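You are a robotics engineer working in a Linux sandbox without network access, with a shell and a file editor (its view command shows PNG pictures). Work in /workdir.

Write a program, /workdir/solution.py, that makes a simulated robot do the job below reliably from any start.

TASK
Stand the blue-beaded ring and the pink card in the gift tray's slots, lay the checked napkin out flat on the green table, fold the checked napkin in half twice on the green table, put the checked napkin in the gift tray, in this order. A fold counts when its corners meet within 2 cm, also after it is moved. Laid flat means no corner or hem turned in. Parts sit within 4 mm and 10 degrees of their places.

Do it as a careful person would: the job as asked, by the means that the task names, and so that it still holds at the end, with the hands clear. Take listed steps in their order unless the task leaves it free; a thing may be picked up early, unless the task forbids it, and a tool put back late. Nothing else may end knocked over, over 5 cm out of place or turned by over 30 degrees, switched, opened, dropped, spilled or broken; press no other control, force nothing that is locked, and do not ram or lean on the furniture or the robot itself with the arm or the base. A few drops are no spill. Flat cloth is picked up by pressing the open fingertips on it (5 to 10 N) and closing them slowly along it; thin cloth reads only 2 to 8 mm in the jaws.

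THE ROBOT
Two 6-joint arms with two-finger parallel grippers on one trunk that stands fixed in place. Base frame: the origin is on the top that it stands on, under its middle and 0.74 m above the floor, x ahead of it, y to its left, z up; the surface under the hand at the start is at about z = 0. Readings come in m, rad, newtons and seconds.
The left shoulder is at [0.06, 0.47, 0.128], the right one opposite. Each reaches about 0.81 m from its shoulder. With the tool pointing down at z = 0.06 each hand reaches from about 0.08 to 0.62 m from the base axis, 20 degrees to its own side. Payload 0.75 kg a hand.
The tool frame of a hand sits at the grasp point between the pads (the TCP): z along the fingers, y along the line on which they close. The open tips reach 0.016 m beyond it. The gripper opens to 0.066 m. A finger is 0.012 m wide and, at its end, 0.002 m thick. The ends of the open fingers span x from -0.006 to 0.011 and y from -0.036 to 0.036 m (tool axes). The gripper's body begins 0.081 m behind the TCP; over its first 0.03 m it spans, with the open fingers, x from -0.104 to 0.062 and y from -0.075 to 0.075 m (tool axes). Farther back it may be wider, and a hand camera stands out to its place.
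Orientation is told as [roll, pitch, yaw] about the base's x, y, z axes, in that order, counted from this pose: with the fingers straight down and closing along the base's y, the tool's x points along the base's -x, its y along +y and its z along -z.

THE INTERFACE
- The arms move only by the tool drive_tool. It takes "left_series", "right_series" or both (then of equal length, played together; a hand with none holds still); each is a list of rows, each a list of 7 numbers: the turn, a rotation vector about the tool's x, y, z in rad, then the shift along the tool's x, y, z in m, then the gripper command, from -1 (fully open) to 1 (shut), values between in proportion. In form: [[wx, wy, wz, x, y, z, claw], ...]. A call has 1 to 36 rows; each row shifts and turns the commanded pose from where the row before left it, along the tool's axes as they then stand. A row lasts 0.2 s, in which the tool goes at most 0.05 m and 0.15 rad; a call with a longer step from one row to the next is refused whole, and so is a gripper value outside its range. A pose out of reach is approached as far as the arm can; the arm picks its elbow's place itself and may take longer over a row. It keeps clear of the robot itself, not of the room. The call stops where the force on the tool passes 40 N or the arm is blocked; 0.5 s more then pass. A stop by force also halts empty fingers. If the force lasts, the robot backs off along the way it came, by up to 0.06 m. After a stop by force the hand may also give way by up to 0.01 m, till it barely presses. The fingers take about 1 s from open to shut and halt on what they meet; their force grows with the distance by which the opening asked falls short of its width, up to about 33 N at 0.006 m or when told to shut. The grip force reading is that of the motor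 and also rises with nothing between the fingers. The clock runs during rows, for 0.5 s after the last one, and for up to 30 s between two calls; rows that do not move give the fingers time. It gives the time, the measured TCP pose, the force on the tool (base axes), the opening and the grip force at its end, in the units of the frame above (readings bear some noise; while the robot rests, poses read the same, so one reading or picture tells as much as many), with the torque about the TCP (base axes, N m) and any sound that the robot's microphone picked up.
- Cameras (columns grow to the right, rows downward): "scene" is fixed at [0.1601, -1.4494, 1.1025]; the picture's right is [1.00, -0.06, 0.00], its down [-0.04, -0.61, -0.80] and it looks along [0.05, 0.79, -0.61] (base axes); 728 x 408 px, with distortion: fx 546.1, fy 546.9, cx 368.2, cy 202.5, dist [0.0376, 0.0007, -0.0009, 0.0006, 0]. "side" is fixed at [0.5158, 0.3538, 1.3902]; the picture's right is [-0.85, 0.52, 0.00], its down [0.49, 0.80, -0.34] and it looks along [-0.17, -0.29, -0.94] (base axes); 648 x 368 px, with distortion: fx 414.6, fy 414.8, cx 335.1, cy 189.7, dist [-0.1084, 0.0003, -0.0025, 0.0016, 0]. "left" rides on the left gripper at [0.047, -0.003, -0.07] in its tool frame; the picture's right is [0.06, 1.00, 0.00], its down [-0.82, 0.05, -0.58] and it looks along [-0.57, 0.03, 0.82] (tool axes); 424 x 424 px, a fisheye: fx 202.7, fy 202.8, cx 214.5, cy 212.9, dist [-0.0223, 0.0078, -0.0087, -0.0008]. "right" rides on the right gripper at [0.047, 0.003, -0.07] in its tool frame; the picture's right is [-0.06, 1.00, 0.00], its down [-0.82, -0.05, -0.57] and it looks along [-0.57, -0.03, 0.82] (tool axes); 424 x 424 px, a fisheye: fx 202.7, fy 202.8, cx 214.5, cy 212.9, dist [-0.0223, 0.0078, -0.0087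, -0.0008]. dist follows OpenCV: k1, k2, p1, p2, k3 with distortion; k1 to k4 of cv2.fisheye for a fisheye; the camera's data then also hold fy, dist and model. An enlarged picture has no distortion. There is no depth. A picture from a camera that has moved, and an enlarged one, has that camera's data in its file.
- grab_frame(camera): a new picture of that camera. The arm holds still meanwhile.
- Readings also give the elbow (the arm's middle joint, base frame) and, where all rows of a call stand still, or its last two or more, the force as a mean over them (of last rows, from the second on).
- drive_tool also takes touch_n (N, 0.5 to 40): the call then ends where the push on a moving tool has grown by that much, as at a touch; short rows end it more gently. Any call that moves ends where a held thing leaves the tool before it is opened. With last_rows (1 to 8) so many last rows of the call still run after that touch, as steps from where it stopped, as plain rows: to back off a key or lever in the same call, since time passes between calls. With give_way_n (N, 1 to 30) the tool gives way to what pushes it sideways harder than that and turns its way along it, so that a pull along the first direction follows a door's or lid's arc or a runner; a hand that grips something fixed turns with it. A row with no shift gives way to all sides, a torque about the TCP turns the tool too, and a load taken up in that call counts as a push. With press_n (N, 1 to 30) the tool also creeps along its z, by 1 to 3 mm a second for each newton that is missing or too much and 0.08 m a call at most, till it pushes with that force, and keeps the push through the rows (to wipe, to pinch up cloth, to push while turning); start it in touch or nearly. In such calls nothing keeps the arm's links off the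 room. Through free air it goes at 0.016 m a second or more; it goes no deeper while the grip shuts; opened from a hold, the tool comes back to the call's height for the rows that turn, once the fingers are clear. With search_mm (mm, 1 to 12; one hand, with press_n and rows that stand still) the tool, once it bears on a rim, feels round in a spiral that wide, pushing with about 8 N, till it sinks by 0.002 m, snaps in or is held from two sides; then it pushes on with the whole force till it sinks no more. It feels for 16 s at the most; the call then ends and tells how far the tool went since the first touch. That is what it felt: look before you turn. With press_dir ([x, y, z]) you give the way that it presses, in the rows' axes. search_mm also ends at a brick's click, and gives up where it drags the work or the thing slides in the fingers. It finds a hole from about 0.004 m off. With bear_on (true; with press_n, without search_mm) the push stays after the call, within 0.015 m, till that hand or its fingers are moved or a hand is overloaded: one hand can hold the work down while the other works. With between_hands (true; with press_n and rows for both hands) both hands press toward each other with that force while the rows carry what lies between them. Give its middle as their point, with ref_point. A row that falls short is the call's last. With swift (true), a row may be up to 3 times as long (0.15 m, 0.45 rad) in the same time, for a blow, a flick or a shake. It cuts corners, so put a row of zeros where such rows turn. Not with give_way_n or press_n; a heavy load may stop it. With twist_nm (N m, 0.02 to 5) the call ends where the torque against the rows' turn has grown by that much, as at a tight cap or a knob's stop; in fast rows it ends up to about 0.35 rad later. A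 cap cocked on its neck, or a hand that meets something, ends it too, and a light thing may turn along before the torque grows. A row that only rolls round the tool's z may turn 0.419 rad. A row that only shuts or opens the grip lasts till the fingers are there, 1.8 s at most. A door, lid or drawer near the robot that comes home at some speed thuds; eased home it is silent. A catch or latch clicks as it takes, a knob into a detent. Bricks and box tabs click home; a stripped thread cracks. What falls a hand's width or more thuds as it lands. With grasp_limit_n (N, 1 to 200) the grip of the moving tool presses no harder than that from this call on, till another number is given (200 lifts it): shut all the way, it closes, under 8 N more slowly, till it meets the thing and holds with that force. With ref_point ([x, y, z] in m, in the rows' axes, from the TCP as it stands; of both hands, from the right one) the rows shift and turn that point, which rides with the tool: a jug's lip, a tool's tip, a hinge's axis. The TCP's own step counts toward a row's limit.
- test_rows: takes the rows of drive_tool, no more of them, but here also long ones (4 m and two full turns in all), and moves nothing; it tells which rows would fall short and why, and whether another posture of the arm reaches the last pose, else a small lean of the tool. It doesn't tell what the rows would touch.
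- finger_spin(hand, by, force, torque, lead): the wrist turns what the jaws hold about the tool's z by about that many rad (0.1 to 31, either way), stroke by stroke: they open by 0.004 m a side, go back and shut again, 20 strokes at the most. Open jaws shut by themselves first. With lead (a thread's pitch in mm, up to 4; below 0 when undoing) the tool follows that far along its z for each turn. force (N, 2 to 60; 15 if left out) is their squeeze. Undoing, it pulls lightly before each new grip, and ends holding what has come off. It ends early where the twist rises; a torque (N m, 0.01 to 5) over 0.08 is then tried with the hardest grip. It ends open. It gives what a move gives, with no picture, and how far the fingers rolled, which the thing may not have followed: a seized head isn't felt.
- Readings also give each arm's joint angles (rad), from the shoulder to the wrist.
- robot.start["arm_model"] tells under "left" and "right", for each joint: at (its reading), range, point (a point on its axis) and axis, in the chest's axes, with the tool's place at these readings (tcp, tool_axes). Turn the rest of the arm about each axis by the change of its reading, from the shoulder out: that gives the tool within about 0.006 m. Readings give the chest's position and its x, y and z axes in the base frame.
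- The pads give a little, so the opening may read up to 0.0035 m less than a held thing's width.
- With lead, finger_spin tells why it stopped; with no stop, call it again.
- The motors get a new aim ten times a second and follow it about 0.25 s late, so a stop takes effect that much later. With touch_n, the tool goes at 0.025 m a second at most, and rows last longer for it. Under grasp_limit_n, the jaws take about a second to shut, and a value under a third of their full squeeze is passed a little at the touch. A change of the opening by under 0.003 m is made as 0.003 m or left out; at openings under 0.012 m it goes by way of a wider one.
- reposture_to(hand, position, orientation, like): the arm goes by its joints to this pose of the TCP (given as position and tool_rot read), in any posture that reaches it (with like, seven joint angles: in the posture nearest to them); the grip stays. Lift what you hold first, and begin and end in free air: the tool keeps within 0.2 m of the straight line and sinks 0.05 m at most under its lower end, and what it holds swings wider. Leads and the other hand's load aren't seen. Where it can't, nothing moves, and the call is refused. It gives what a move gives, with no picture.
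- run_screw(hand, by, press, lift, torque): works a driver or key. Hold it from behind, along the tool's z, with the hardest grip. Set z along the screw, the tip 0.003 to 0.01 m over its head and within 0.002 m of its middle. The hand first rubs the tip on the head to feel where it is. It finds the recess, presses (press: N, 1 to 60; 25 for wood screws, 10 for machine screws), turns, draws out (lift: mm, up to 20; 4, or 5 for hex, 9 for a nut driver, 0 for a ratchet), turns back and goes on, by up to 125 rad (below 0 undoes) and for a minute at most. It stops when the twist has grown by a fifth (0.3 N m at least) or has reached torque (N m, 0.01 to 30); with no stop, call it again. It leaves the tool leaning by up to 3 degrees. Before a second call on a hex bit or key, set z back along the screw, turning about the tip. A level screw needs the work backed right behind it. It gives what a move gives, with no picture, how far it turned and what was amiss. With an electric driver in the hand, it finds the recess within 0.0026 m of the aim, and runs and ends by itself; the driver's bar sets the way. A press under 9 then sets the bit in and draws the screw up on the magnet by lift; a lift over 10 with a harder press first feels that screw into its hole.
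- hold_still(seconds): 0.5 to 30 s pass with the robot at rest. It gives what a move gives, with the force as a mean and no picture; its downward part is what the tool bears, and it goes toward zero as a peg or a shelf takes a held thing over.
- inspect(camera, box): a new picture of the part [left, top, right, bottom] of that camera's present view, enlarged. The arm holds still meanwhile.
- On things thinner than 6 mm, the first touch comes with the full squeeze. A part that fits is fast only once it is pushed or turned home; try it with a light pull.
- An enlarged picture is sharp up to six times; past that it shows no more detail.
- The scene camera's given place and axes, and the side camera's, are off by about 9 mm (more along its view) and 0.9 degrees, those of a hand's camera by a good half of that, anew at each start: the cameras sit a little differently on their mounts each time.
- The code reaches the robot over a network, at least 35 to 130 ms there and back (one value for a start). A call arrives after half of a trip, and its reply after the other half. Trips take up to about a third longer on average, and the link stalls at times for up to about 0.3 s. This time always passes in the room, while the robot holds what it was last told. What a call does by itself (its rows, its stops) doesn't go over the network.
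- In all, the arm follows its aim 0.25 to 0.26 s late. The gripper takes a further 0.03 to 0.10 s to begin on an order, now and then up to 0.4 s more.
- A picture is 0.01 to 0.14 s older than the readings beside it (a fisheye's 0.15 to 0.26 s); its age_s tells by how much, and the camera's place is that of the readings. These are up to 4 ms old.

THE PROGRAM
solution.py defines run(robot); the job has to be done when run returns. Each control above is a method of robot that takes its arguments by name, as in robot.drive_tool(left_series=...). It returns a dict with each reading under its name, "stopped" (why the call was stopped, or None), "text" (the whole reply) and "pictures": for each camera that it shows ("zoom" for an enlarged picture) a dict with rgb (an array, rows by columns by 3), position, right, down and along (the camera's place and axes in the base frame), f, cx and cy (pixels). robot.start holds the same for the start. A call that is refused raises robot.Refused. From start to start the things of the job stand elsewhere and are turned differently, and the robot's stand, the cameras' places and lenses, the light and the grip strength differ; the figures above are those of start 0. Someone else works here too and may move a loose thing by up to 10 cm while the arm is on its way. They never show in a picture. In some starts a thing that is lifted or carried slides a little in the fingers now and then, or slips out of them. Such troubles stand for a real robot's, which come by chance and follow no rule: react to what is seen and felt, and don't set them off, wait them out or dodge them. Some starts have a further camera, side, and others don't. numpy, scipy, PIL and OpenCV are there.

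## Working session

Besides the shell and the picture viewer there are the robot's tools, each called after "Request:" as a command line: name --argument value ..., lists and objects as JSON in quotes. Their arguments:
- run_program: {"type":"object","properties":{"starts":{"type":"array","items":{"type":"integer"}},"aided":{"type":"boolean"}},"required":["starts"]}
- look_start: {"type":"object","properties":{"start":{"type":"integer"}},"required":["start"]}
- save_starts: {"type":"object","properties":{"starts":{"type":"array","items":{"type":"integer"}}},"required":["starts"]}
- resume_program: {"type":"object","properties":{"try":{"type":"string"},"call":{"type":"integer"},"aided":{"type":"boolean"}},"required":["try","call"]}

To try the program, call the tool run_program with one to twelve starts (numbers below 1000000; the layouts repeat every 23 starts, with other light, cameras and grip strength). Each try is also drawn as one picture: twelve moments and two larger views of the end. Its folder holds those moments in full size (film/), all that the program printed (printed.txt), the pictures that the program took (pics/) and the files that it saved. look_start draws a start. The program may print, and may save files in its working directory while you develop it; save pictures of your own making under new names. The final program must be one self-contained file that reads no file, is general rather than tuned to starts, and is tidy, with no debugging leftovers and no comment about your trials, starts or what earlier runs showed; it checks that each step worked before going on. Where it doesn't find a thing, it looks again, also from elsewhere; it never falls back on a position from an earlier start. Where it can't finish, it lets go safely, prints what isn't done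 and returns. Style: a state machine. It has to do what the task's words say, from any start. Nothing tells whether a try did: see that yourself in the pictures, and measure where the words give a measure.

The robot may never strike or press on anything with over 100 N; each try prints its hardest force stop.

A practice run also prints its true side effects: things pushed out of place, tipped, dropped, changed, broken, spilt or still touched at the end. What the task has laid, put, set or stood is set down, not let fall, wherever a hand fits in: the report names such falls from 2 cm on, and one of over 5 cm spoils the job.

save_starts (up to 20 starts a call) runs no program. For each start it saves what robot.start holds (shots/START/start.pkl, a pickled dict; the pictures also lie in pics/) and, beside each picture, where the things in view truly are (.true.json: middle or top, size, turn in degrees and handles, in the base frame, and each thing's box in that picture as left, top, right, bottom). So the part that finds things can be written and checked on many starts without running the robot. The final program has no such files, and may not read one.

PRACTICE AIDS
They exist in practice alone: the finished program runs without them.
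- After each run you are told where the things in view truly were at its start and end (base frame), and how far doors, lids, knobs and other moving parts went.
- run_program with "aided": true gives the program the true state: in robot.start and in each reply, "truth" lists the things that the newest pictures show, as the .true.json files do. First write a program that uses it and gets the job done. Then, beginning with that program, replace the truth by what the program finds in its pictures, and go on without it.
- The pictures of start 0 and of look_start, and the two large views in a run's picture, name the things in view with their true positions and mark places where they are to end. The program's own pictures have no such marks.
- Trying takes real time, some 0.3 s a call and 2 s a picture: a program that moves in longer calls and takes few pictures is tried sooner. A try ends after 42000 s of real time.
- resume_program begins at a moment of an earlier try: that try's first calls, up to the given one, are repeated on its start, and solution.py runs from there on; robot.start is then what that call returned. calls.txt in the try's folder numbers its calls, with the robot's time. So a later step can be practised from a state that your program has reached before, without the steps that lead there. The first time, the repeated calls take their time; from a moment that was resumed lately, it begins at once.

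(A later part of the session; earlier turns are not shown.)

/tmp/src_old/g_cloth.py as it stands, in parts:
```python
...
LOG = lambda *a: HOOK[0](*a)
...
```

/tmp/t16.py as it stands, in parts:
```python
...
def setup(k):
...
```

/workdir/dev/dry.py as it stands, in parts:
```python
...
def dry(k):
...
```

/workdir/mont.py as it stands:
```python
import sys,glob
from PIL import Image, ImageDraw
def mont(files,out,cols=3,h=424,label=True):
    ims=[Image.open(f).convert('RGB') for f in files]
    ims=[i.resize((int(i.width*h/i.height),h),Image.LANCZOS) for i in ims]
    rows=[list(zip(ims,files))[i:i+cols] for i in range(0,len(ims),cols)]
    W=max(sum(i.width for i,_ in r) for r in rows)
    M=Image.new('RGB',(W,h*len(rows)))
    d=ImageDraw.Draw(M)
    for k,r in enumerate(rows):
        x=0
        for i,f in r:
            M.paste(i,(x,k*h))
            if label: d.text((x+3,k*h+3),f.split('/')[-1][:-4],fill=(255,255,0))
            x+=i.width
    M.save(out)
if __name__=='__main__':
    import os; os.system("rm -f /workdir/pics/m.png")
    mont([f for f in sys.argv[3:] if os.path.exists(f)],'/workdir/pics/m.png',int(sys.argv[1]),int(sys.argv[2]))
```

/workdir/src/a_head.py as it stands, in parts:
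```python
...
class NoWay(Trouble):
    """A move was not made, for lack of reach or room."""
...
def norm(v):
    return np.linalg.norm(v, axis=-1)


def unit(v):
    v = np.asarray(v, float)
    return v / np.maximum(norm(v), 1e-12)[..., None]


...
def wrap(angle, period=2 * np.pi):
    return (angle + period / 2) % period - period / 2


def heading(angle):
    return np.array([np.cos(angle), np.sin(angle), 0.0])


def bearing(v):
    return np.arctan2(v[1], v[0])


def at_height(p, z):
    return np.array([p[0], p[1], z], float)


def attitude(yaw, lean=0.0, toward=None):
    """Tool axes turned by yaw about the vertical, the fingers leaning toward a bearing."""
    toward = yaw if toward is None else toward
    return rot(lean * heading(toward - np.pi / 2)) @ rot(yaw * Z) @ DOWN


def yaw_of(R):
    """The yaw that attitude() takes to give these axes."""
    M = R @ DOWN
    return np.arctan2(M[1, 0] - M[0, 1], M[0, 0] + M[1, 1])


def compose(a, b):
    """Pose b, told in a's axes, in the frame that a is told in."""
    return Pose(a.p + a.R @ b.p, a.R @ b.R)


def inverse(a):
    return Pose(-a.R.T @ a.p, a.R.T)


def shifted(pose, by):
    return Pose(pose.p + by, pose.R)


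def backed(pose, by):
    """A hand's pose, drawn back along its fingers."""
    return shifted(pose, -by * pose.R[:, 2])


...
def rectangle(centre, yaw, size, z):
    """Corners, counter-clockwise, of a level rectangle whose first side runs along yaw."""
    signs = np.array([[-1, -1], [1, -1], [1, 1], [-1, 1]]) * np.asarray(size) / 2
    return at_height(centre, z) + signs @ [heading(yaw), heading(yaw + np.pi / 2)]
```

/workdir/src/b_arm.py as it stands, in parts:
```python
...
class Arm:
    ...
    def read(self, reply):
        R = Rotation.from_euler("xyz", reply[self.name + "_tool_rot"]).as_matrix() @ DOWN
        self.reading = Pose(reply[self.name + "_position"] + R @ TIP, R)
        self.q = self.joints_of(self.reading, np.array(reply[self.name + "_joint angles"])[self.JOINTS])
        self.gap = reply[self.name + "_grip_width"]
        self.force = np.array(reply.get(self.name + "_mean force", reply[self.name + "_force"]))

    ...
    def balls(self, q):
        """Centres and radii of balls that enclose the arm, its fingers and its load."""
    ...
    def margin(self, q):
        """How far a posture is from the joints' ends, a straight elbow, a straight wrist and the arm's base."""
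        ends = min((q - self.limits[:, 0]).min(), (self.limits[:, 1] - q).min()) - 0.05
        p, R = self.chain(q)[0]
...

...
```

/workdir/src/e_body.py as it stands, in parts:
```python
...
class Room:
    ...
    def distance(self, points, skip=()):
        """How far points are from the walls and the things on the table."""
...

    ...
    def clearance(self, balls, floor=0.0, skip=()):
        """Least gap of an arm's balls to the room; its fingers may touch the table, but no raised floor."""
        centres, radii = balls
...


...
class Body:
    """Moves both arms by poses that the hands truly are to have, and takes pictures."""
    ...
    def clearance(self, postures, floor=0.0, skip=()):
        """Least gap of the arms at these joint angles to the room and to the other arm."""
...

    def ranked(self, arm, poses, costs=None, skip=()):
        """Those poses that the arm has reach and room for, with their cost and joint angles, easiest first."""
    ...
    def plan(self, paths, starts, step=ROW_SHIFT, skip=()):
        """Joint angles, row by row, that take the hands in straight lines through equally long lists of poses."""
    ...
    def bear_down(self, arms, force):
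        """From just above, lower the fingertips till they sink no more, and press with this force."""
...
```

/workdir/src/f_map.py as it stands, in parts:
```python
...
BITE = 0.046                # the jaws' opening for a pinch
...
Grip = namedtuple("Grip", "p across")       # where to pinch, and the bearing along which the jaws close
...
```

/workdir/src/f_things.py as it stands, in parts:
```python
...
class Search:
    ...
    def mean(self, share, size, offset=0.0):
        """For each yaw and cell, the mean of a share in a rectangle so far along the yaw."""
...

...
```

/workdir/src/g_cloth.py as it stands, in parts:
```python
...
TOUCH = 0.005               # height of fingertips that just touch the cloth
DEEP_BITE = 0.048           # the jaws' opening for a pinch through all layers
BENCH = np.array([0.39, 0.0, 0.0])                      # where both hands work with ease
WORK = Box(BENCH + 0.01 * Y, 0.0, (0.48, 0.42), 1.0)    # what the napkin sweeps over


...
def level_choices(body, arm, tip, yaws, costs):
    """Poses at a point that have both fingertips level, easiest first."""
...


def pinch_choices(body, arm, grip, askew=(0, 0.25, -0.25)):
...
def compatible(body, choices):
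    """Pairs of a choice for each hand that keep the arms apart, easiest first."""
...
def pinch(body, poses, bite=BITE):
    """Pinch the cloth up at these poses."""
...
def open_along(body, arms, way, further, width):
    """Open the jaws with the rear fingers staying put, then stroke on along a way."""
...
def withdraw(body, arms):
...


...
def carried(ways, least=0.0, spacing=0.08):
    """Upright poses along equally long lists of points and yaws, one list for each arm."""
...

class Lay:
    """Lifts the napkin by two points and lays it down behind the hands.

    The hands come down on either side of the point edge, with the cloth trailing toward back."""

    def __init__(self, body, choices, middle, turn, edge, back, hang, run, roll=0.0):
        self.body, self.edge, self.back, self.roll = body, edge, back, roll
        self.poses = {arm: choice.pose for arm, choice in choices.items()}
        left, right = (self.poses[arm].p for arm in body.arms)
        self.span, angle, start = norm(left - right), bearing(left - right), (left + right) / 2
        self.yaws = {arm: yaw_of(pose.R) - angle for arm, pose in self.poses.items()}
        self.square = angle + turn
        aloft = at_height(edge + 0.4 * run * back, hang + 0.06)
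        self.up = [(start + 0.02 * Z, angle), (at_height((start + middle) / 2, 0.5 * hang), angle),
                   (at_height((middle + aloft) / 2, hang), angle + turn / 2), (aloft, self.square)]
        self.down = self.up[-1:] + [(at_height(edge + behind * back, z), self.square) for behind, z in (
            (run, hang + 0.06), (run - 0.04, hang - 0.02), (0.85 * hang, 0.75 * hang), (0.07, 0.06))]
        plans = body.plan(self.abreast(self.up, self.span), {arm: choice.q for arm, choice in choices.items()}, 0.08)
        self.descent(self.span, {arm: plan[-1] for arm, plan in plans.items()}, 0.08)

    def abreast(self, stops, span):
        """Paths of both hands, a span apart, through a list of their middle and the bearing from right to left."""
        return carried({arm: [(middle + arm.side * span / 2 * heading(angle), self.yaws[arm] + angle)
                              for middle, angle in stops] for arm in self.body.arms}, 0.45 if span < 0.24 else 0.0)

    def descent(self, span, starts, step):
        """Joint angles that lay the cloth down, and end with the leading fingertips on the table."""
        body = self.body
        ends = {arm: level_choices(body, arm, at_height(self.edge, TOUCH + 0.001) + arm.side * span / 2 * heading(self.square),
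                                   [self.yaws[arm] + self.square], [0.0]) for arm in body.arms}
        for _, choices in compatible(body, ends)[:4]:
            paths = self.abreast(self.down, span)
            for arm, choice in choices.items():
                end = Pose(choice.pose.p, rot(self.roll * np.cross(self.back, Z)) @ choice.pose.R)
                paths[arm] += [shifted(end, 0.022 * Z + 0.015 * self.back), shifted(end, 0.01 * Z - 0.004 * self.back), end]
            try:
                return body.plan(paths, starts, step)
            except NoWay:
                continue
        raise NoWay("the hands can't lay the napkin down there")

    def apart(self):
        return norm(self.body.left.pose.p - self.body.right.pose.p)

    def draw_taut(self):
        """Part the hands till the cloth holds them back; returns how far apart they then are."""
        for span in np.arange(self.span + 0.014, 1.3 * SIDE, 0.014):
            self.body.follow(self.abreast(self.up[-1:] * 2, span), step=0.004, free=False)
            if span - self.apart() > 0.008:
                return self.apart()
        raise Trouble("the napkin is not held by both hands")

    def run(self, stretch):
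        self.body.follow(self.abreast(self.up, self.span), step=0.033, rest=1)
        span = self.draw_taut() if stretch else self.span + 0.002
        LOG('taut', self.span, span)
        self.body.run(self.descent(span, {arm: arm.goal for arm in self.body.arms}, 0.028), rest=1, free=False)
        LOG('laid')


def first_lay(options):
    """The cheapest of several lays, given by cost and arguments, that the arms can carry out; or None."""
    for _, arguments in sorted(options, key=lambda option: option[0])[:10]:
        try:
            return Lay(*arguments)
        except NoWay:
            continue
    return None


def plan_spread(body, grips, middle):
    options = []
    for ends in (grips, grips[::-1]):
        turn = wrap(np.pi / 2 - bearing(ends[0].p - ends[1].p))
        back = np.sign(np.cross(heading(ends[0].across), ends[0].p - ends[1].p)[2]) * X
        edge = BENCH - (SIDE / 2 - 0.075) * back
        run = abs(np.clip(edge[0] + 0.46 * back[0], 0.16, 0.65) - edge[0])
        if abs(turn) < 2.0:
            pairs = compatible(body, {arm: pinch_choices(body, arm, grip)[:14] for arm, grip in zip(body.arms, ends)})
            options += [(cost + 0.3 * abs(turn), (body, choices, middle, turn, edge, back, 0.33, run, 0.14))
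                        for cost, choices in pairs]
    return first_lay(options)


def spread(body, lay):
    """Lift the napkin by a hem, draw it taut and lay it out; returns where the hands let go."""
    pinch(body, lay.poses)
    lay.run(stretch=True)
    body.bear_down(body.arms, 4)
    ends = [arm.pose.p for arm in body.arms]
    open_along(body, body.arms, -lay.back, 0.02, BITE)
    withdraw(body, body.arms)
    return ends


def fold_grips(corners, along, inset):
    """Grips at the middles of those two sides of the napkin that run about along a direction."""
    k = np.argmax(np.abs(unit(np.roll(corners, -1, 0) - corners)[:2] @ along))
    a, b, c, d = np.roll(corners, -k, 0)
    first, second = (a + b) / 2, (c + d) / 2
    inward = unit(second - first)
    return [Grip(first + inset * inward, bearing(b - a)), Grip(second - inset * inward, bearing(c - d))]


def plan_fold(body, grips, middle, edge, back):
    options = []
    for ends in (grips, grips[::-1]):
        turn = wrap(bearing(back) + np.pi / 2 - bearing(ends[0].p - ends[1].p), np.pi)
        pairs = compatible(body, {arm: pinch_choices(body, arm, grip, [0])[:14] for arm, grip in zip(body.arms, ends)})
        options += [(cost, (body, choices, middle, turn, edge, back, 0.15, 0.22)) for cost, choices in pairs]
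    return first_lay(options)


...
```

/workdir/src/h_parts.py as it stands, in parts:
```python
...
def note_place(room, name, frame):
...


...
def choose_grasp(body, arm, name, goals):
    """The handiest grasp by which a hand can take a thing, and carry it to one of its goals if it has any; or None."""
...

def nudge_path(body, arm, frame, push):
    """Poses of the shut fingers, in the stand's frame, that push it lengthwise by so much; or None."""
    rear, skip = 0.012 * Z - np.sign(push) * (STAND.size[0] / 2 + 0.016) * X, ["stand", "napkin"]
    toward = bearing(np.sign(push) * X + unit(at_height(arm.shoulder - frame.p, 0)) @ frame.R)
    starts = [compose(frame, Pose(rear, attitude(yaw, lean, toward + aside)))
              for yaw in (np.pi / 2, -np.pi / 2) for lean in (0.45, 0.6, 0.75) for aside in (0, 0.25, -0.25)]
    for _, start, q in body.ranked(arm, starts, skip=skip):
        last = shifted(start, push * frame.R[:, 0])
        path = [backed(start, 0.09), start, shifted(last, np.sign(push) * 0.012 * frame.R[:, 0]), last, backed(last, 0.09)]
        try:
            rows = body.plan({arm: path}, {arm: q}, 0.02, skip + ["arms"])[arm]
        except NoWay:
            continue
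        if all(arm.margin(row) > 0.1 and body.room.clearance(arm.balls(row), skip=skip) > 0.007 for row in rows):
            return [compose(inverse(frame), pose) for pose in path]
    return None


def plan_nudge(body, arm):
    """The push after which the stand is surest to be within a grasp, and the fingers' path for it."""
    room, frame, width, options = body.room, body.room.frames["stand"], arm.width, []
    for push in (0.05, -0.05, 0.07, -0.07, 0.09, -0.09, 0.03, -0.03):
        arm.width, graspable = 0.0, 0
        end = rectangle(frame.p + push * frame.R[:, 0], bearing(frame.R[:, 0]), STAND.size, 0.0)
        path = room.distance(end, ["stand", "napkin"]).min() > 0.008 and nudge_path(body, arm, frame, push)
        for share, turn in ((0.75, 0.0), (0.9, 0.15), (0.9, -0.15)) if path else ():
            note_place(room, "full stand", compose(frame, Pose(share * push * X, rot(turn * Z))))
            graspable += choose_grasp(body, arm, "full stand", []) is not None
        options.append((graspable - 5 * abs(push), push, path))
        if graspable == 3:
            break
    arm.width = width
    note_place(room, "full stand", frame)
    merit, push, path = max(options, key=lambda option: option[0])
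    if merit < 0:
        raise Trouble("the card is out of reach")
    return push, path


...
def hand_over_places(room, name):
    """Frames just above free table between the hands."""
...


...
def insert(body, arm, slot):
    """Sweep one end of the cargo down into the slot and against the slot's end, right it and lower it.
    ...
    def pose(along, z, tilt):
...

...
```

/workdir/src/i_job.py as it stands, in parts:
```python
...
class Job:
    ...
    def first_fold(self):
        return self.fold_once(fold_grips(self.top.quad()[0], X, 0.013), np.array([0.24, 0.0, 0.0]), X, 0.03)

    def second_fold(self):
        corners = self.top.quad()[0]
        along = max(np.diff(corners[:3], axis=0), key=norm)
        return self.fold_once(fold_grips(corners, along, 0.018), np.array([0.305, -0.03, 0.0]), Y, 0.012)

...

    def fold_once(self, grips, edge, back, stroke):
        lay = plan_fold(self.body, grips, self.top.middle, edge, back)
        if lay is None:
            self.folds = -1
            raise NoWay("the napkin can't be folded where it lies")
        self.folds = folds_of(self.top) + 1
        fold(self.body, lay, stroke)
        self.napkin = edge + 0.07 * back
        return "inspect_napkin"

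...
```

```bash
cd /workdir; python - <<'E'
p='src/h_parts.py'; s=open(p).read()
old=s[s.index("def nudge_path(body, arm, frame, push):"):s.index("    merit, push, path = max(")]
new='''def nudge_path(body, arm, frame, push, inward):
    """Poses of the shut fingers, in the stand's frame, that push its end on one side of the middle; or None."""
    along, skip, starts = np.sign(push) * X, ["stand", "napkin"], []
    for yaw, lean, aside in itertools.product((np.pi / 2, -np.pi / 2), (0.45, 0.6, 0.75), (0.7, 1.0, 1.6)):
        R = attitude(yaw, lean, bearing(along + aside * inward))
        leading = 0.005 * np.sign(R[:, 0] @ along) * R[:, 0]
        starts.append(compose(frame, Pose(0.012 * Z - (STAND.size[0] / 2 + 0.016) * along + 0.005 * inward - leading, R)))
    for _, start, q in body.ranked(arm, starts, skip=skip):
        last = shifted(start, push * frame.R[:, 0])
        path = [backed(start, 0.09), start, shifted(last, 0.012 * frame.R @ along), last, backed(last, 0.09)]
        try:
            rows = body.plan({arm: path}, {arm: q}, 0.02, skip + ["arms"])[arm]
        except NoWay:
            continue
        if all(arm.margin(row) > 0.06 and body.room.clearance(arm.balls(row), skip=skip) > 0.005 for row in rows):
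            return [compose(inverse(frame), pose) for pose in path]
    return None


def plan_nudge(body, arm):
    """The lengthwise push, veering from the arm's base, after which the stand is surest to be within a grasp."""
    room, frame, width, options = body.room, body.room.frames["stand"], arm.width, []
    inward = np.sign((arm.shoulder - frame.p) @ frame.R[:, 1]) * Y
    for push in (0.05, -0.05, 0.07, -0.07, 0.09, -0.09, 0.03, -0.03):
        outcomes = [compose(frame, Pose(0.9 * push * X - 0.01 * veer * abs(push) * inward, rot(-veer * push * inward[1] * Z)))
                    for veer in (0.0, 2.0, 4.0)]
        arm.width, graspable = 0.0, 0
        path = nudge_path(body, arm, frame, push, inward)
        for outcome in outcomes if path else ():
            note_place(room, "full stand", outcome)
            corners = rectangle(outcome.p, bearing(outcome.R[:, 0]), STAND.size, 0.0)
            if room.distance(corners, ["stand", "napkin"]).min() > 0.005:
                graspable += choose_grasp(body, arm, "full stand", []) is not None
        options.append((graspable - 5 * abs(push), push, path))
        if graspable == 3:
            break
    arm.width = width
    note_place(room, "full stand", frame)
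'''
s=s.replace(old,new); open(p,'w').write(s)
E
cat > /tmp/t_n3.py <<'E'
import sys; sys.path.insert(0,'/tmp')
from t16 import *
import h_parts,time
for k in (16,20,21):
    job,b,room=setup(k); L=b.left; room.boxes.pop('ring'); f0=room.frames['stand']
    for dx,dy in((0,0),(-0.005,0.005),(0.004,-0.004),(-0.008,0.0)):
        note_place(room,'full stand',shifted(f0,[dx,dy,0])); t=time.time(); frame=room.frames['stand']
        g=choose_grasp(b,L,'full stand',hand_over_places(room,'stand'))
        try:
            push,path=plan_nudge(b,L); dt=time.time()-t; out=''; inw=np.sign((L.shoulder - frame.p) @ frame.R[:, 1])
            for share in (0.7,0.85,1):
              for veer in (-1,0,1,2,4,6):
                note_place(room,'full stand',compose(frame,Pose(share*push*X-0.01*veer*abs(push)*inw*Y,rot(-veer*push*inw*Z)))); out+='+' if choose_grasp(b,L,'full stand',hand_over_places(room,'stand')) else '-'
              out+=' '
            print(k,'direct',g is not None,'push',(push*frame.R[:,0]).round(3),'%.1fs'%dt,out,path[1].p.round(3))
        except Trouble as e: print(k,'direct',g is not None,e)
E
python /tmp/t_n3.py 2>&1 | grep -v "^CHECK"
```

```text
16 direct False push [ 0.027  0.042 -0.   ] 14.9s --++++ --++++ -+++++  [ 0.066 -0.009  0.014]
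16 direct False push [-0.049 -0.075  0.   ] 7.5s ---+++ -+++++ ++++++  [-0.066 -0.009  0.015]
16 direct False push [ 0.027  0.042 -0.   ] 5.2s --++++ -+++++ ++++++  [ 0.066 -0.01   0.014]
16 direct False the card is out of reach
20 direct False push [-0.029 -0.041  0.   ] 2.8s -+++++ ++++++ ++++++  [-0.066 -0.01   0.014]
20 direct False push [-0.029 -0.041  0.   ] 3.0s --++++ -+++++ ++++++  [-0.066 -0.01   0.014]
20 direct False push [-0.029 -0.041  0.   ] 2.8s ++++++ ++++++ ++++++  [-0.066 -0.01   0.014]
20 direct False push [-0.029 -0.041  0.   ] 2.9s -+++++ ++++++ ++++++  [-0.066 -0.009  0.014]
21 direct False push [ 0.02   0.046 -0.   ] 4.6s --++++ -+++++ ++++++  [ 0.066 -0.01   0.013]
21 direct False push [ 0.028  0.064 -0.   ] 10.2s --++++ -+++++ ++++++  [ 0.066 -0.01   0.014]
21 direct False push [ 0.02   0.046 -0.   ] 3.7s -+++++ ++++++ ++++++  [ 0.066 -0.01   0.013]
21 direct False push [ 0.028  0.064 -0.   ] 10.1s --++++ -+++++ -+++++  [ 0.066 -0.01   0.014]
```

```bash
cd /workdir; python - <<'E'
p='src/h_parts.py'; s=open(p).read()
old=s[s.index("    along, skip, starts = np.sign(push) * X"):s.index("        last = shifted(start, push * frame.R[:, 0])")]
new='''    along, skip, starts, costs = np.sign(push) * X, ["stand", "napkin"], [], []
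    for off, yaw, lean, aside in itertools.product((0.005, 0.0), (np.pi / 2, -np.pi / 2), (0.45, 0.6, 0.75), (0.7, 1.0, 1.6)):
        R = attitude(yaw, lean, bearing(along + aside * inward))
        leading = 0.005 * np.sign(R[:, 0] @ along) * R[:, 0]
        starts.append(compose(frame, Pose(0.012 * Z - (STAND.size[0] / 2 + 0.016) * along + off * inward - leading, R)))
        costs.append(-1000 * off)
    for _, start, q in body.ranked(arm, starts, costs, skip):
'''
s=s.replace(old,new)
s=s.replace("if all(arm.margin(row) > 0.06 and body.room.clearance(arm.balls(row), skip=skip) > 0.005 for row in rows):","if all(arm.margin(row) > 0.04 and body.room.clearance(arm.balls(row), skip=skip) > 0.003 for row in rows):")
open(p,'w').write(s)
E
sed -i 's/for k in (16,20,21):/for k in (16,):/' /tmp/t_n3.py; timeout 500 python /tmp/t_n3.py 2>&1 | grep -v "^CHECK"; cat dev/dry.py dev/fake.py dev/dry.sh
```

```text
16 direct False push [ 0.038  0.059 -0.   ] 12.7s -+++++ ++++++ ++++++  [ 0.066 -0.004  0.014]
16 direct False push [ 0.027  0.042 -0.   ] 12.2s ---+++ ---+++ --++++  [ 0.066 -0.004  0.014]
16 direct False push [ 0.027  0.042 -0.   ] 5.6s --++++ -+++++ ++++++  [ 0.066 -0.01   0.014]
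16 direct False push [ 0.027  0.042 -0.   ] 13.6s ----++ ----++ ---+++  [ 0.066 -0.004  0.014]
"""kinematic dry run of the rigid part of the job"""
import sys,os; sys.path[:0]=['/workdir','/workdir/dev','/workdir/src']
from fake import *
from job import *
import h_parts,f_things
def dry(k):
    robot=Fake(k); d=Dev(robot); job=Job(d); b=robot.body=job.body; room=b.room
    for a in b.arms: b.synchronise(a)
    survey(b,0)
    T=d.truth; t=T['green table_top']['top']; room.table=np.array([0,0.745,t[1]+0.62,0.08,0.62-t[1]]); job.note_tray(np.r_[T['gift tray']['centre'][:2],0])
    for n in('ring','full stand','block'):
        t=T[NAMES[n]]; note_place(room,n,Pose(at_height(t['centre'],0),rot(np.radians(t['yaw'])*Z)))
    c=np.array(T['checked napkin']['corners']); (x,y),size,ang=cv2.minAreaRect(c[:,:2].astype(np.float32)); room.boxes['napkin']=Box(np.array([x,y,0]),np.radians(ang),size,0.08)
    h_parts.refine=lambda p,f,*a,**k:(f,1.0); i_job.find=lambda *a:None; h_parts.find=lambda b,n,p: note_place(room,n,Pose(p,room.frames['stand'].R)); i_job.find_tray=lambda b,t:t
    g=b.grip
    def grip(w,*a,**k):
        g(w,*a,**k)
        for arm,v in w.items(): arm.gap={0.046:0.057,0.019:0.03,0.025:0.036,0:0.0003,0.006:0.017}.get(round(v,3),v) if not k else v
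    b.grip=grip; b.bear_down=lambda *a:None
    def log(tag,*a):
        if tag=='state': print(a[0][:2],end=' ')
        if tag=='gripped': print('%s%.0f'%(a[0].name[0],np.degrees(np.arccos(min(1,-a[0].pose.R[2,2])))),end=' ')
        if tag=='trouble':
            import traceback; print('   at','<'.join(f'{f.name}:{f.lineno}' for f in traceback.extract_tb(a[0].__traceback__)[:0:-1]))
    HOOK[0]=log
    def skip(): job.done=5; return 'block_back'
    job.inspect_napkin=skip
    for s in STATES: STATES[s]=STATES[s]._replace(visits=3)
    t0=time.time(); job.run('ring')
    print({n:int(1e3*norm(room.frames[n].p-h.p)) for n,h in room.homes.items() if n!='ring'},'t',int(robot.t),'cpu',int(time.time()-t0))
for k in map(int,sys.argv[1:]):
    print('=== start',k); dry(k)
"""a kinematic stand-in for the robot: checks that plans run"""
import sys,pickle,json,glob
sys.path[:0]=['/workdir/src','/workdir/dev']
from e_body import *
class Fake:
    class Refused(Exception): pass
    def __init__(s,k):
        s.start=pickle.load(open(f'/workdir/shots/{k}/start.pkl','rb')); s.t=0
        T={}
        for f in glob.glob(f'/workdir/shots/{k}/**/*.true.json',recursive=True):
            j=json.load(open(f)); j=j if isinstance(j,list) else j.get('things',j)
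            for t in j: T[t['name']+('_top' if 'top' in t else '')]=t
        s.start['truth']=list(T.values())
        s.arms={n:Arm(s.start,n) for n in('left','right')}; s.q={n:a.q for n,a in s.arms.items()}; s.cmd={n:a.reading for n,a in s.arms.items()}; s.w={n:OPEN for n in s.arms}
        s.body=None
    def reply(s,**k):
        r=dict(stopped=None,text='',t=s.t,pictures={},**k)
        for n,a in s.arms.items():
            q=s.q[n]
            if s.body: q=getattr(s.body,n).goal
            p,R=a.chain(q)[0]
            r[n+'_position']=list(p-R@TIP); r[n+'_tool_rot']=list(Rotation.from_matrix(R@DOWN).as_euler('xyz')); r[n+'_joint angles']=list(np.insert(q,2,0)); r[n+'_grip_width']=max(s.w[n],0.003); r[n+'_force']=[0,0,0]
        return r
    def drive_tool(s,**k):
        for n,a in s.arms.items():
            for r in k.get(n+'_series',[]):
                r=np.array(r); assert norm(r[:3])<=0.15 and norm(r[3:6])<=0.05 and abs(r[6])<=1,r
                s.w[n]=(1-r[6])/2*OPEN
        s.t+=0.6+0.2*max(len(v) for n,v in k.items() if n.endswith('series'))
        return s.reply()
    def reposture_to(s,**k): return s.reply()
    def hold_still(s,seconds): s.t+=seconds; return s.reply()
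    def grab_frame(s,camera):
        r=s.reply(); r['pictures'][camera]=s.start['pictures'][camera]; return r
    def inspect(s,camera,box):
        r=s.reply(); r['pictures']['zoom']=s.start['pictures'][camera]; return r
#!/bin/bash
cd /workdir/dev; export OMP_NUM_THREADS=1 OPENBLAS_NUM_THREADS=1
echo "$@" | tr ' ' '\n' | xargs -P2 -I{} sh -c 'python dry.py {} 2>&1 | grep -v "CHECK\|^\[" | cut -c1-330 | tr "\n" " " | sed "s/\(end [0-9]*\).*/\1/; s/=== start//"; echo' | grep . | sort -n
```

```bash
cd /workdir; python - <<'E'
p='dev/dry.py'; s=open(p).read()
s=s.replace("{0.046:0.057,0.019:0.03,0.025:0.036,0:0.0003,0.006:0.017}","{0.042:0.0513,0.015:0.03,0.021:0.036,0:0.0003,0.002:0.016}")
s=s.replace("h_parts.find=lambda b,n,p: note_place(room,n,Pose(p,room.frames['stand'].R));","h_parts.find=veer;")
s=s.replace("    h_parts.refine=","""    def veer(b,n,p):
        R=room.frames['stand'].R; sh=p-room.homes['stand'].p; note_place(room,n,Pose(p,rot(0.15*np.sign(np.cross(sh,p-b.left.shoulder)[2])*Z)@R))
    h_parts.refine=""")
open(p,'w').write(s)
E
(dev/dry.sh $(seq 0 22) > /tmp/dry.txt 2>&1 &) ; grep -A14 "1008 NAP" runs/031_start18/out.txt | cut -c1-220; ls runs/031_start18/v/10*_top.png; v=runs/031_start18/v; python mont.py 3 540 $v/1008_top.png $(ls $v/10[2-4]?_top.png | head -2)
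```

```text
 1008 NAP area 0.1128 dev 5 sides [326 345 323 348] folds 0 | open 0.93 top 12
1008 t2016 == first_fold
 1015 pinch [[-0.8, 1.0, -1.7], [-0.3, -0.7, -1.5]] [0.002, 0.0015] [0.002, 0.0015]
 1016 span 0.321 -> 0.323 [0.002, 0.0015]
 1018 laid open 0.46 top 26
1022 t2041 == inspect_napkin
 1025 NAP area 0.0582 dev 15 sides [350 149 355 181] folds None | open 0.49 top 21 pairs 37 46 [ 317 -180   14] [ 356 -156   11] [365 153  16] [342 179   2]
1025 t2043 == flatten
 1025 hem 1.94 [ 234 -158] [228 162]
 1032 pinch [[-0.4, 0.6, -0.0], [-0.8, 0.4, -1.3]] [0.006, 0.0027] [0.0024, 0.0027]
 1034 span 0.320 -> 0.326 [0.0022, 0.0026]
1040 t2077 == inspect_napkin
 1043 NAP area 0.0547 dev 16 sides [353 117 356 194] folds None | open 0.46 top 24 pairs 34 47 [ 385 -149   15] [ 381 -182    6] [390 157  16] [355 184   1]
 1050 fit l block [ 0.8 -0.   4.5] [-0.  -0.  -0.4] q1.00 | block [172 284  15] y-90 t0
 1052 fit l block [-1.6  1.1  2.1] [-0.  -0.  -0.3] q1.00 | block [172 284  15] y-90 t0
runs/031_start18/v/1008_top.png
runs/031_start18/v/1025_top.png
runs/031_start18/v/1043_top.png
```

View /workdir/pics/m.png

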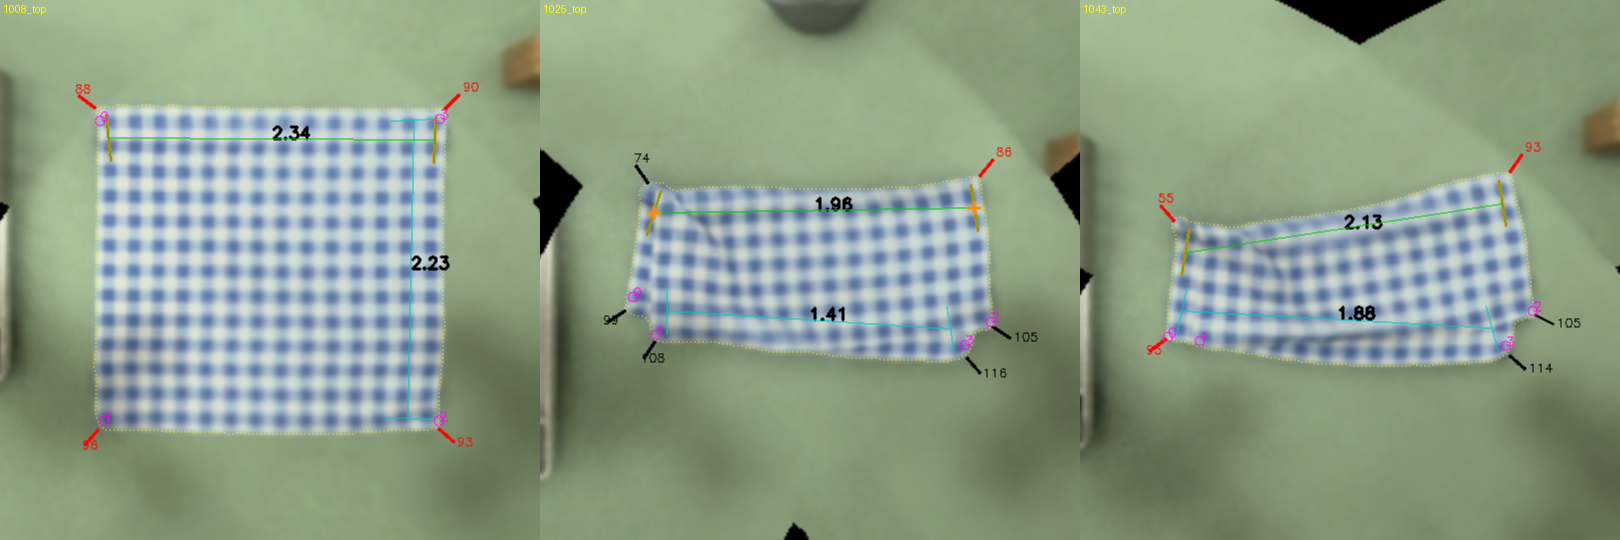

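```bash
cd /workdir; python - <<'E'
p='src/g_cloth.py'; s=open(p).read()
s=s.replace('''BENCH = np.array([0.39, 0.0, 0.0])                      # where both hands work with ease
WORK = Box(BENCH + 0.01 * Y, 0.0, (0.48, 0.42), 1.0)    # what the napkin sweeps over
''','''BENCH = np.array([0.34, 0.0, 0.0])                      # where both hands work with ease
WORK = Box(np.array([0.38, 0.01, 0.0]), 0.0, (0.52, 0.42), 1.0)     # what the napkin sweeps over
V = dict(overshoot=0.0, stroke=0.02, stretch=0.3)  # dev
''')
old=s[s.index("class Lay:"):s.index("    def apart(self):")]
new='''class Lay:
    """Lifts the napkin by two points and lays it down behind the hands.

    The hands come down on either side of the point edge, with the cloth trailing toward back. They start
    run behind that point. So much cloth as hang is below them, and is dragged from its first touch on."""

    def __init__(self, body, choices, middle, turn, edge, back, hang, run, roll=0.0):
        self.body, self.edge, self.back, self.roll = body, edge, back, roll
        self.poses = {arm: choice.pose for arm, choice in choices.items()}
        left, right = (self.poses[arm].p for arm in body.arms)
        self.span, angle, start = norm(left - right), bearing(left - right), (left + right) / 2
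        self.yaws = {arm: yaw_of(pose.R) - angle for arm, pose in self.poses.items()}
        self.square, high = angle + turn, 1.25 * hang + 0.025
        aloft = at_height(edge + 0.5 * run * back, high)
        self.up = [(start + 0.02 * Z, angle), (at_height((start + middle) / 2, 0.5 * hang), angle),
                   (at_height((middle + aloft) / 2, high - 0.05), angle + turn / 2), (aloft, self.square)]
        self.down = self.up[-1:] + [(at_height(edge + share * run * back, z), self.square) for share, z in (
            (0.88, high), (0.96, high - 0.01), (0.99, high - 0.025), (1.0, hang + 0.035), (0.985, hang + 0.029),
            (0.95, hang + 0.023), (0.89, hang + 0.013), (0.65, 0.9 * hang), (0.42, 0.68 * hang), (0.2, 0.025 + 0.27 * hang))]
        plans = body.plan(self.abreast(self.up, self.span), {arm: choice.q for arm, choice in choices.items()}, 0.08)
        self.descent(self.span, {arm: plan[-1] for arm, plan in plans.items()}, 0.08)

    def abreast(self, stops, span):
        """Paths of both hands, a span apart, through a list of their middle and the bearing from right to left."""
        return carried({arm: [(middle + arm.side * span / 2 * heading(angle), self.yaws[arm] + angle)
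                              for middle, angle in stops] for arm in self.body.arms}, 0.45 if span < 0.24 else 0.0)

    def descent(self, span, starts, step):
        """Joint angles that lay the cloth down, and end with the leading fingertips on the table."""
        body = self.body
        ends = {arm: level_choices(body, arm, at_height(self.edge, TOUCH + 0.001) + arm.side * span / 2 * heading(self.square),
                                   [self.yaws[arm] + self.square], [0.0]) for arm in body.arms}
        over = V['overshoot'] * (self.roll > 0)
        for _, choices in compatible(body, ends)[:4]:
            paths = self.abreast(self.down, span)
            for arm, choice in choices.items():
                end = Pose(choice.pose.p, rot(self.roll * np.cross(self.back, Z)) @ choice.pose.R)
                last = ((0.015, 0.022), (-0.004, 0.01)) if not over else ((0.0, 0.04), (-over, 0.03), (-0.6 * over, 0.012))
                paths[arm] += [shifted(end, z * Z + behind * self.back) for behind, z in last] + [end]
            try:
                plans = body.plan(paths, starts, step)
                body.plan({arm: [shifted(path[-1], -0.047 * self.back)] for arm, path in paths.items()},
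                          {arm: plan[-1] for arm, plan in plans.items()}, step)
                return plans
            except NoWay:
                continue
        raise NoWay("the hands can't lay the napkin down there")

'''
s=s.replace(old,new)
old=s[s.index("def plan_spread(body, grips, middle):"):s.index("def fold_grips(")]
new='''def plan_spread(body, grips, middle):
    """A lay by a hem: toward the robot where the hem can be turned that way, as the hands then have the longer run."""
    options = []
    for ends in (grips, grips[::-1]):
        turn = wrap(np.pi / 2 - bearing(ends[0].p - ends[1].p))
        back = np.sign(np.cross(heading(ends[0].across), ends[0].p - ends[1].p)[2]) * X
        edge, run = (BENCH - 0.115 * X, 0.42) if back[0] > 0 else (BENCH + 0.13 * X, 0.36)
        if abs(turn) < 2.0:
            pairs = compatible(body, {arm: pinch_choices(body, arm, grip)[:14] for arm, grip in zip(body.arms, ends)})
            options += [(cost + 0.3 * abs(turn) - back[0], (body, choices, middle, turn, edge, back, 0.29, run, 0.14))
                        for cost, choices in pairs[:7]]
    return first_lay(options)


def spread(body, lay):
    """Lift the napkin by a hem, draw it taut and lay it out; returns where the hands let go."""
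    pinch(body, lay.poses)
    lay.run(stretch=lay.span < V['stretch'])
    body.bear_down(body.arms, 4)
    ends = [arm.pose.p for arm in body.arms]
    open_along(body, body.arms, -lay.back, V['stroke'], BITE)
    withdraw(body, body.arms)
    return ends


'''
s=s.replace(old,new)
s=s.replace("for _, arguments in sorted(options, key=lambda option: option[0])[:10]:","for _, arguments in sorted(options, key=lambda option: option[0])[:14]:")
s=s.replace("def plan_fold(body, grips, middle, edge, back):","def plan_fold(body, grips, middle, edge, back, run):")
s=s.replace("edge, back, 0.15, 0.22))","edge, back, 0.146, run))")
s=s.replace("        LOG('taut', self.span, span)","        LOG('taut', self.span, span, self)")
open(p,'w').write(s)
p='src/i_job.py'; s=open(p).read()
s=s.replace("np.array([0.24, 0.0, 0.0]), X, 0.03)","np.array([0.24, 0.0, 0.0]), X, 0.27, 0.03)")
s=s.replace("np.array([0.305, -0.03, 0.0]), Y, 0.012)","np.array([0.305, -0.03, 0.0]), Y, 0.22, 0.012)")
s=s.replace("""    def fold_once(self, grips, edge, back, stroke):
        lay = plan_fold(self.body, grips, self.top.middle, edge, back)""","""    def fold_once(self, grips, edge, back, run, stroke):
        lay = plan_fold(self.body, grips, self.top.middle, edge, back, run)""")
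open(p,'w').write(s)
E
cat > /tmp/t_lay.py <<'E'
import sys; sys.path.insert(0,'/tmp')
from t16 import *
import time
for k in (6,18):
    job,b,room=setup(k)
    for n in('ring','napkin'): room.boxes.pop(n)
    note_place(room,'block',Pose(np.array([0.172,0.29,0]),rot(np.pi/2*Z)))
    for ov in (0,0.02):
      V['overshoot']=ov
      for yaw in (0,0.2,-0.3,0.7):
        C=rectangle(BENCH+[0.0,0,0],yaw,(0.34,0.34),0); out=[]
        for i in range(4):
            a,c=C[i],C[(i+1)%4]; u=unit(c-a); inw=np.cross(Z,u); t=time.time()
            lay=plan_spread(b,[Grip(a+0.011*u+0.031*inw,bearing(inw)),Grip(c-0.011*u+0.031*inw,bearing(inw))],BENCH)
            out.append('%s:%s(%.1fs)'%(['right','far','left','near'][i],lay and int(lay.back[0]),time.time()-t))
        f1=plan_fold(b,fold_grips(C,X,0.013),BENCH,np.array([0.24,0,0]),X,0.27)
        print(k,ov,yaw,*out,'fold',f1 is not None)
    C=rectangle([0.31,0,0],0,(0.17,0.34),0)
    for run in (0.22,0.25,0.28): print(run,plan_fold(b,fold_grips(C,Y,0.018),C.mean(0),np.array([0.305,-0.03,0]),Y,run) is not None)
E
timeout 550 python /tmp/t_lay.py 2>&1 | grep -v "^CHECK"; cat /tmp/dry.txt
```

```text
6 0 0 right:1(2.5s) far:-1(1.1s) left:1(3.1s) near:1(1.4s) fold True
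6 0 0.2 right:None(2.6s) far:-1(1.2s) left:1(2.8s) near:1(1.5s) fold True
6 0 -0.3 right:None(1.9s) far:-1(1.2s) left:None(2.8s) near:1(1.2s) fold True
6 0 0.7 right:None(1.2s) far:None(1.4s) left:1(1.2s) near:1(1.3s) fold True
6 0.02 0 right:1(3.0s) far:-1(1.1s) left:1(3.2s) near:1(1.4s) fold True
6 0.02 0.2 right:None(2.5s) far:-1(0.9s) left:1(2.4s) near:1(1.2s) fold True
6 0.02 -0.3 right:None(1.8s) far:-1(1.4s) left:None(2.6s) near:1(1.4s) fold True
6 0.02 0.7 right:None(1.2s) far:None(1.3s) left:1(1.4s) near:1(1.2s) fold True
0.22 True
0.25 False
0.28 False
18 0 0 right:1(2.8s) far:-1(0.9s) left:1(3.1s) near:1(1.2s) fold True
18 0 0.2 right:None(2.9s) far:-1(1.2s) left:1(2.4s) near:1(1.5s) fold True
18 0 -0.3 right:1(2.2s) far:-1(1.3s) left:None(2.5s) near:1(1.3s) fold True
18 0 0.7 right:None(1.3s) far:None(1.7s) left:1(1.4s) near:1(1.7s) fold True
18 0.02 0 right:1(3.6s) far:-1(0.9s) left:1(3.3s) near:1(1.1s) fold True
18 0.02 0.2 right:None(2.3s) far:-1(1.1s) left:1(2.0s) near:1(1.3s) fold True
18 0.02 -0.3 right:1(2.1s) far:-1(1.1s) left:None(2.9s) near:1(1.7s) fold True
18 0.02 0.7 right:None(1.2s) far:None(1.2s) left:1(1.3s) near:1(1.3s) fold True
0.22 False
0.25 False
0.28 False
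```

```bash
cd /workdir; cat > /tmp/t_lay2.py <<'E'
import sys; sys.path.insert(0,'/tmp')
from t16 import *
import time,g_cloth,traceback
why=[]
def first_lay(options):
    why.clear(); why.append(len(options))
    for _, arguments in sorted(options, key=lambda option: option[0])[:14]:
        try: return Lay(*arguments)
        except NoWay as e: why.append(str(e)[-45:])
g_cloth.first_lay=first_lay
plan0=Body.plan; last=[None]
def plan(self,*a,**k):
    try: return plan0(self,*a,**k)
    except NoWay as e: last[0]=str(e); raise
Body.plan=plan
for k in (6,18):
    job,b,room=setup(k)
    for n in('ring','napkin'): room.boxes.pop(n)
    note_place(room,'block',Pose(np.array([0.172,0.29,0]),rot(np.pi/2*Z)))
    for yaw,i in ((0.2,0),(-0.3,0),(-0.3,2),(0.7,0),(0.7,1)) if k==6 else ():
        C=rectangle(BENCH+[0.0,0,0],yaw,(0.34,0.34),0)
        a,c=C[i],C[(i+1)%4]; u=unit(c-a); inw=np.cross(Z,u); G=[Grip(a+0.011*u+0.031*inw,bearing(inw)),Grip(c-0.011*u+0.031*inw,bearing(inw))]
        lay=plan_spread(b,G,BENCH)
        print(yaw,i,[g.p.round(2) for g in G],[[len(pinch_choices(b,arm,g)) for arm in b.arms] for g in G],why[:4],last)
    C=rectangle([0.31,0,0],0,(0.17,0.34),0)
    for run in (0.22,0.25): print(run,plan_fold(b,fold_grips(C,Y,0.018),C.mean(0),np.array([0.305,-0.03,0]),Y,run) is not None,why[:4],last)
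    print(b.left.shoulder,b.right.shoulder)
E
timeout 550 python /tmp/t_lay2.py 2>&1 | grep -v "^CHECK"; cat /tmp/dry.txt
```

```text
0.2 0 [array([ 0.21, -0.17,  0.  ]), array([ 0.52, -0.1 ,  0.  ])] [[0, 0], [0, 36]] [0] [None]
-0.3 0 [array([ 0.15, -0.09,  0.  ]), array([ 0.45, -0.18,  0.  ])] [[25, 43], [0, 0]] [0] [None]
-0.3 2 [array([0.53, 0.09, 0.  ]), array([0.23, 0.18, 0.  ])] [[30, 0], [62, 0]] [0] [None]
0.7 0 [array([ 0.31, -0.21,  0.  ]), array([ 0.55, -0.  ,  0.  ])] [[0, 19], [0, 16]] [0] [None]
0.7 1 [array([ 0.55, -0.03,  0.  ]), array([0.34, 0.21, 0.  ])] [[11, 0], [46, 0]] [0] [None]
0.22 True [30, "the hands can't lay the napkin down there"] ['no way through [[0.37, -0.03, 0.02], [0.24, -0.03, 0.02]]']
0.25 False [30, "the hands can't lay the napkin down there", "the hands can't lay the napkin down there", "the hands can't lay the napkin down there"] ['no way through [[0.24, 0.0, 0.06], [0.38, -0.0, 0.06]]']
[0.0598 0.47   0.128 ] [ 0.0598 -0.47    0.128 ]
0.22 False [30, "the hands can't lay the napkin down there", "the hands can't lay the napkin down there", "the hands can't lay the napkin down there"] ['no way through [[0.24, 0.0, 0.06], [0.38, -0.0, 0.06]]']
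0.25 False [30, "the hands can't lay the napkin down there", "the hands can't lay the napkin down there", "the hands can't lay the napkin down there"] ['no way through [[0.24, 0.0, 0.06], [0.38, -0.0, 0.06]]']
[0.0602 0.4701 0.1281] [ 0.0598 -0.4699  0.1281]
 0 ri r13 ca l0 ca r4 st l4 cl l13 cl in bl l9 All done. {'stand': 0, 'block': 0} t 166 cpu 19 
 1 ri l4 ri r4 ca l4 ca r4 st l4 cl in bl All done. {'stand': 0} t 156 cpu 6 
 2 ri l17 ri r4 ca l4 ca r4 st l4 cl in bl All done. {'stand': 0} t 153 cpu 14 
 3 ri l0 ri r4 ca l17 ca r4 st l17 cl in bl All done. {'stand': 0} t 149 cpu 17 
 4 ri l9 ri r4 ca l4 ca r4 st l0 cl l13 cl in bl l9 All done. {'stand': 0, 'block': 0} t 176 cpu 16 
 5 ri l4 ri r4 ca l0 ca r4 st l4 cl in bl All done. {'stand': 0} t 150 cpu 17 
 6 ri l13 ri r4 ca l13 ca r4 st l9 cl in bl All done. {'stand': 0} t 156 cpu 11 
 7 ri l0 ri r4 ca l13 ca r4 st l9 cl in bl All done. {'stand': 0} t 146 cpu 11 
 8 ri l17 ri r4 ca l4 ca r4 st l4 cl in bl All done. {'stand': 11} t 159 cpu 23 
 9 ri l17 ri r4 ca l4 ca r4 st l4 cl in bl All done. {'stand': 0} t 150 cpu 13 
 10 ri l17 ri r4 ca l13 ca r4 st l9 cl in bl All done. {'stand': 0} t 156 cpu 21 
 11 ri l0 ri r4 ca l4 ca r4 st l0 cl in bl All done. {'stand': 0} t 159 cpu 15 
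 12 ri l0 ri r4 ca l21 ca r4 st l21 cl l4 cl in bl l4 All done. {'stand': 0, 'block': 0} t 180 cpu 33 
 13 ri r9 ca l4 ca r4 st l4 cl in bl All done. {'stand': 0} t 137 cpu 12 
 14 ri l9 ri r4 ca l4 ca r4 st l4 cl in bl All done. {'stand': 0} t 153 cpu 22 
 15 ri l4 ri r4 ca l4 ca r4 st l4 cl in bl All done. {'stand': 0} t 148 cpu 14 
 16 ri l4 ri r4 ca ca l21 ca r4 st l17 cl in bl All done. {'stand': 33} t 166 cpu 43 
 17 ri l0 ri r4 ca l4 ca r4 st l4 cl l4 cl in bl l4 All done. {'stand': 0, 'block': 0} t 177 cpu 19 
 18 ri l34 ri r4 ca l17 ca r4 st l13 cl l13 cl in bl l13 All done. {'stand': 0, 'block': 0} t 180 cpu 29 
 19 ri r21 ca l4 ca r4 st l4 cl l4 cl in bl l4 All done. {'stand': 0, 'block': 0} t 161 cpu 18 
 20 ri l0 ri r4 ca ca l17 ca r4 st l9 cl l4 cl in bl l4 All done. {'stand': 33, 'block': 0} t 192 cpu 38 
 21 ri l0 ri r4 ca ca l13 ca r4 st l9 cl in bl All done. {'stand': 33} t 164 cpu 32 
 22 ri l0 ri r4 ca l4 ca r4 st l0 cl l4 cl in bl l4 All done. {'stand': 0, 'block': 0} t 184 cpu 10 
```

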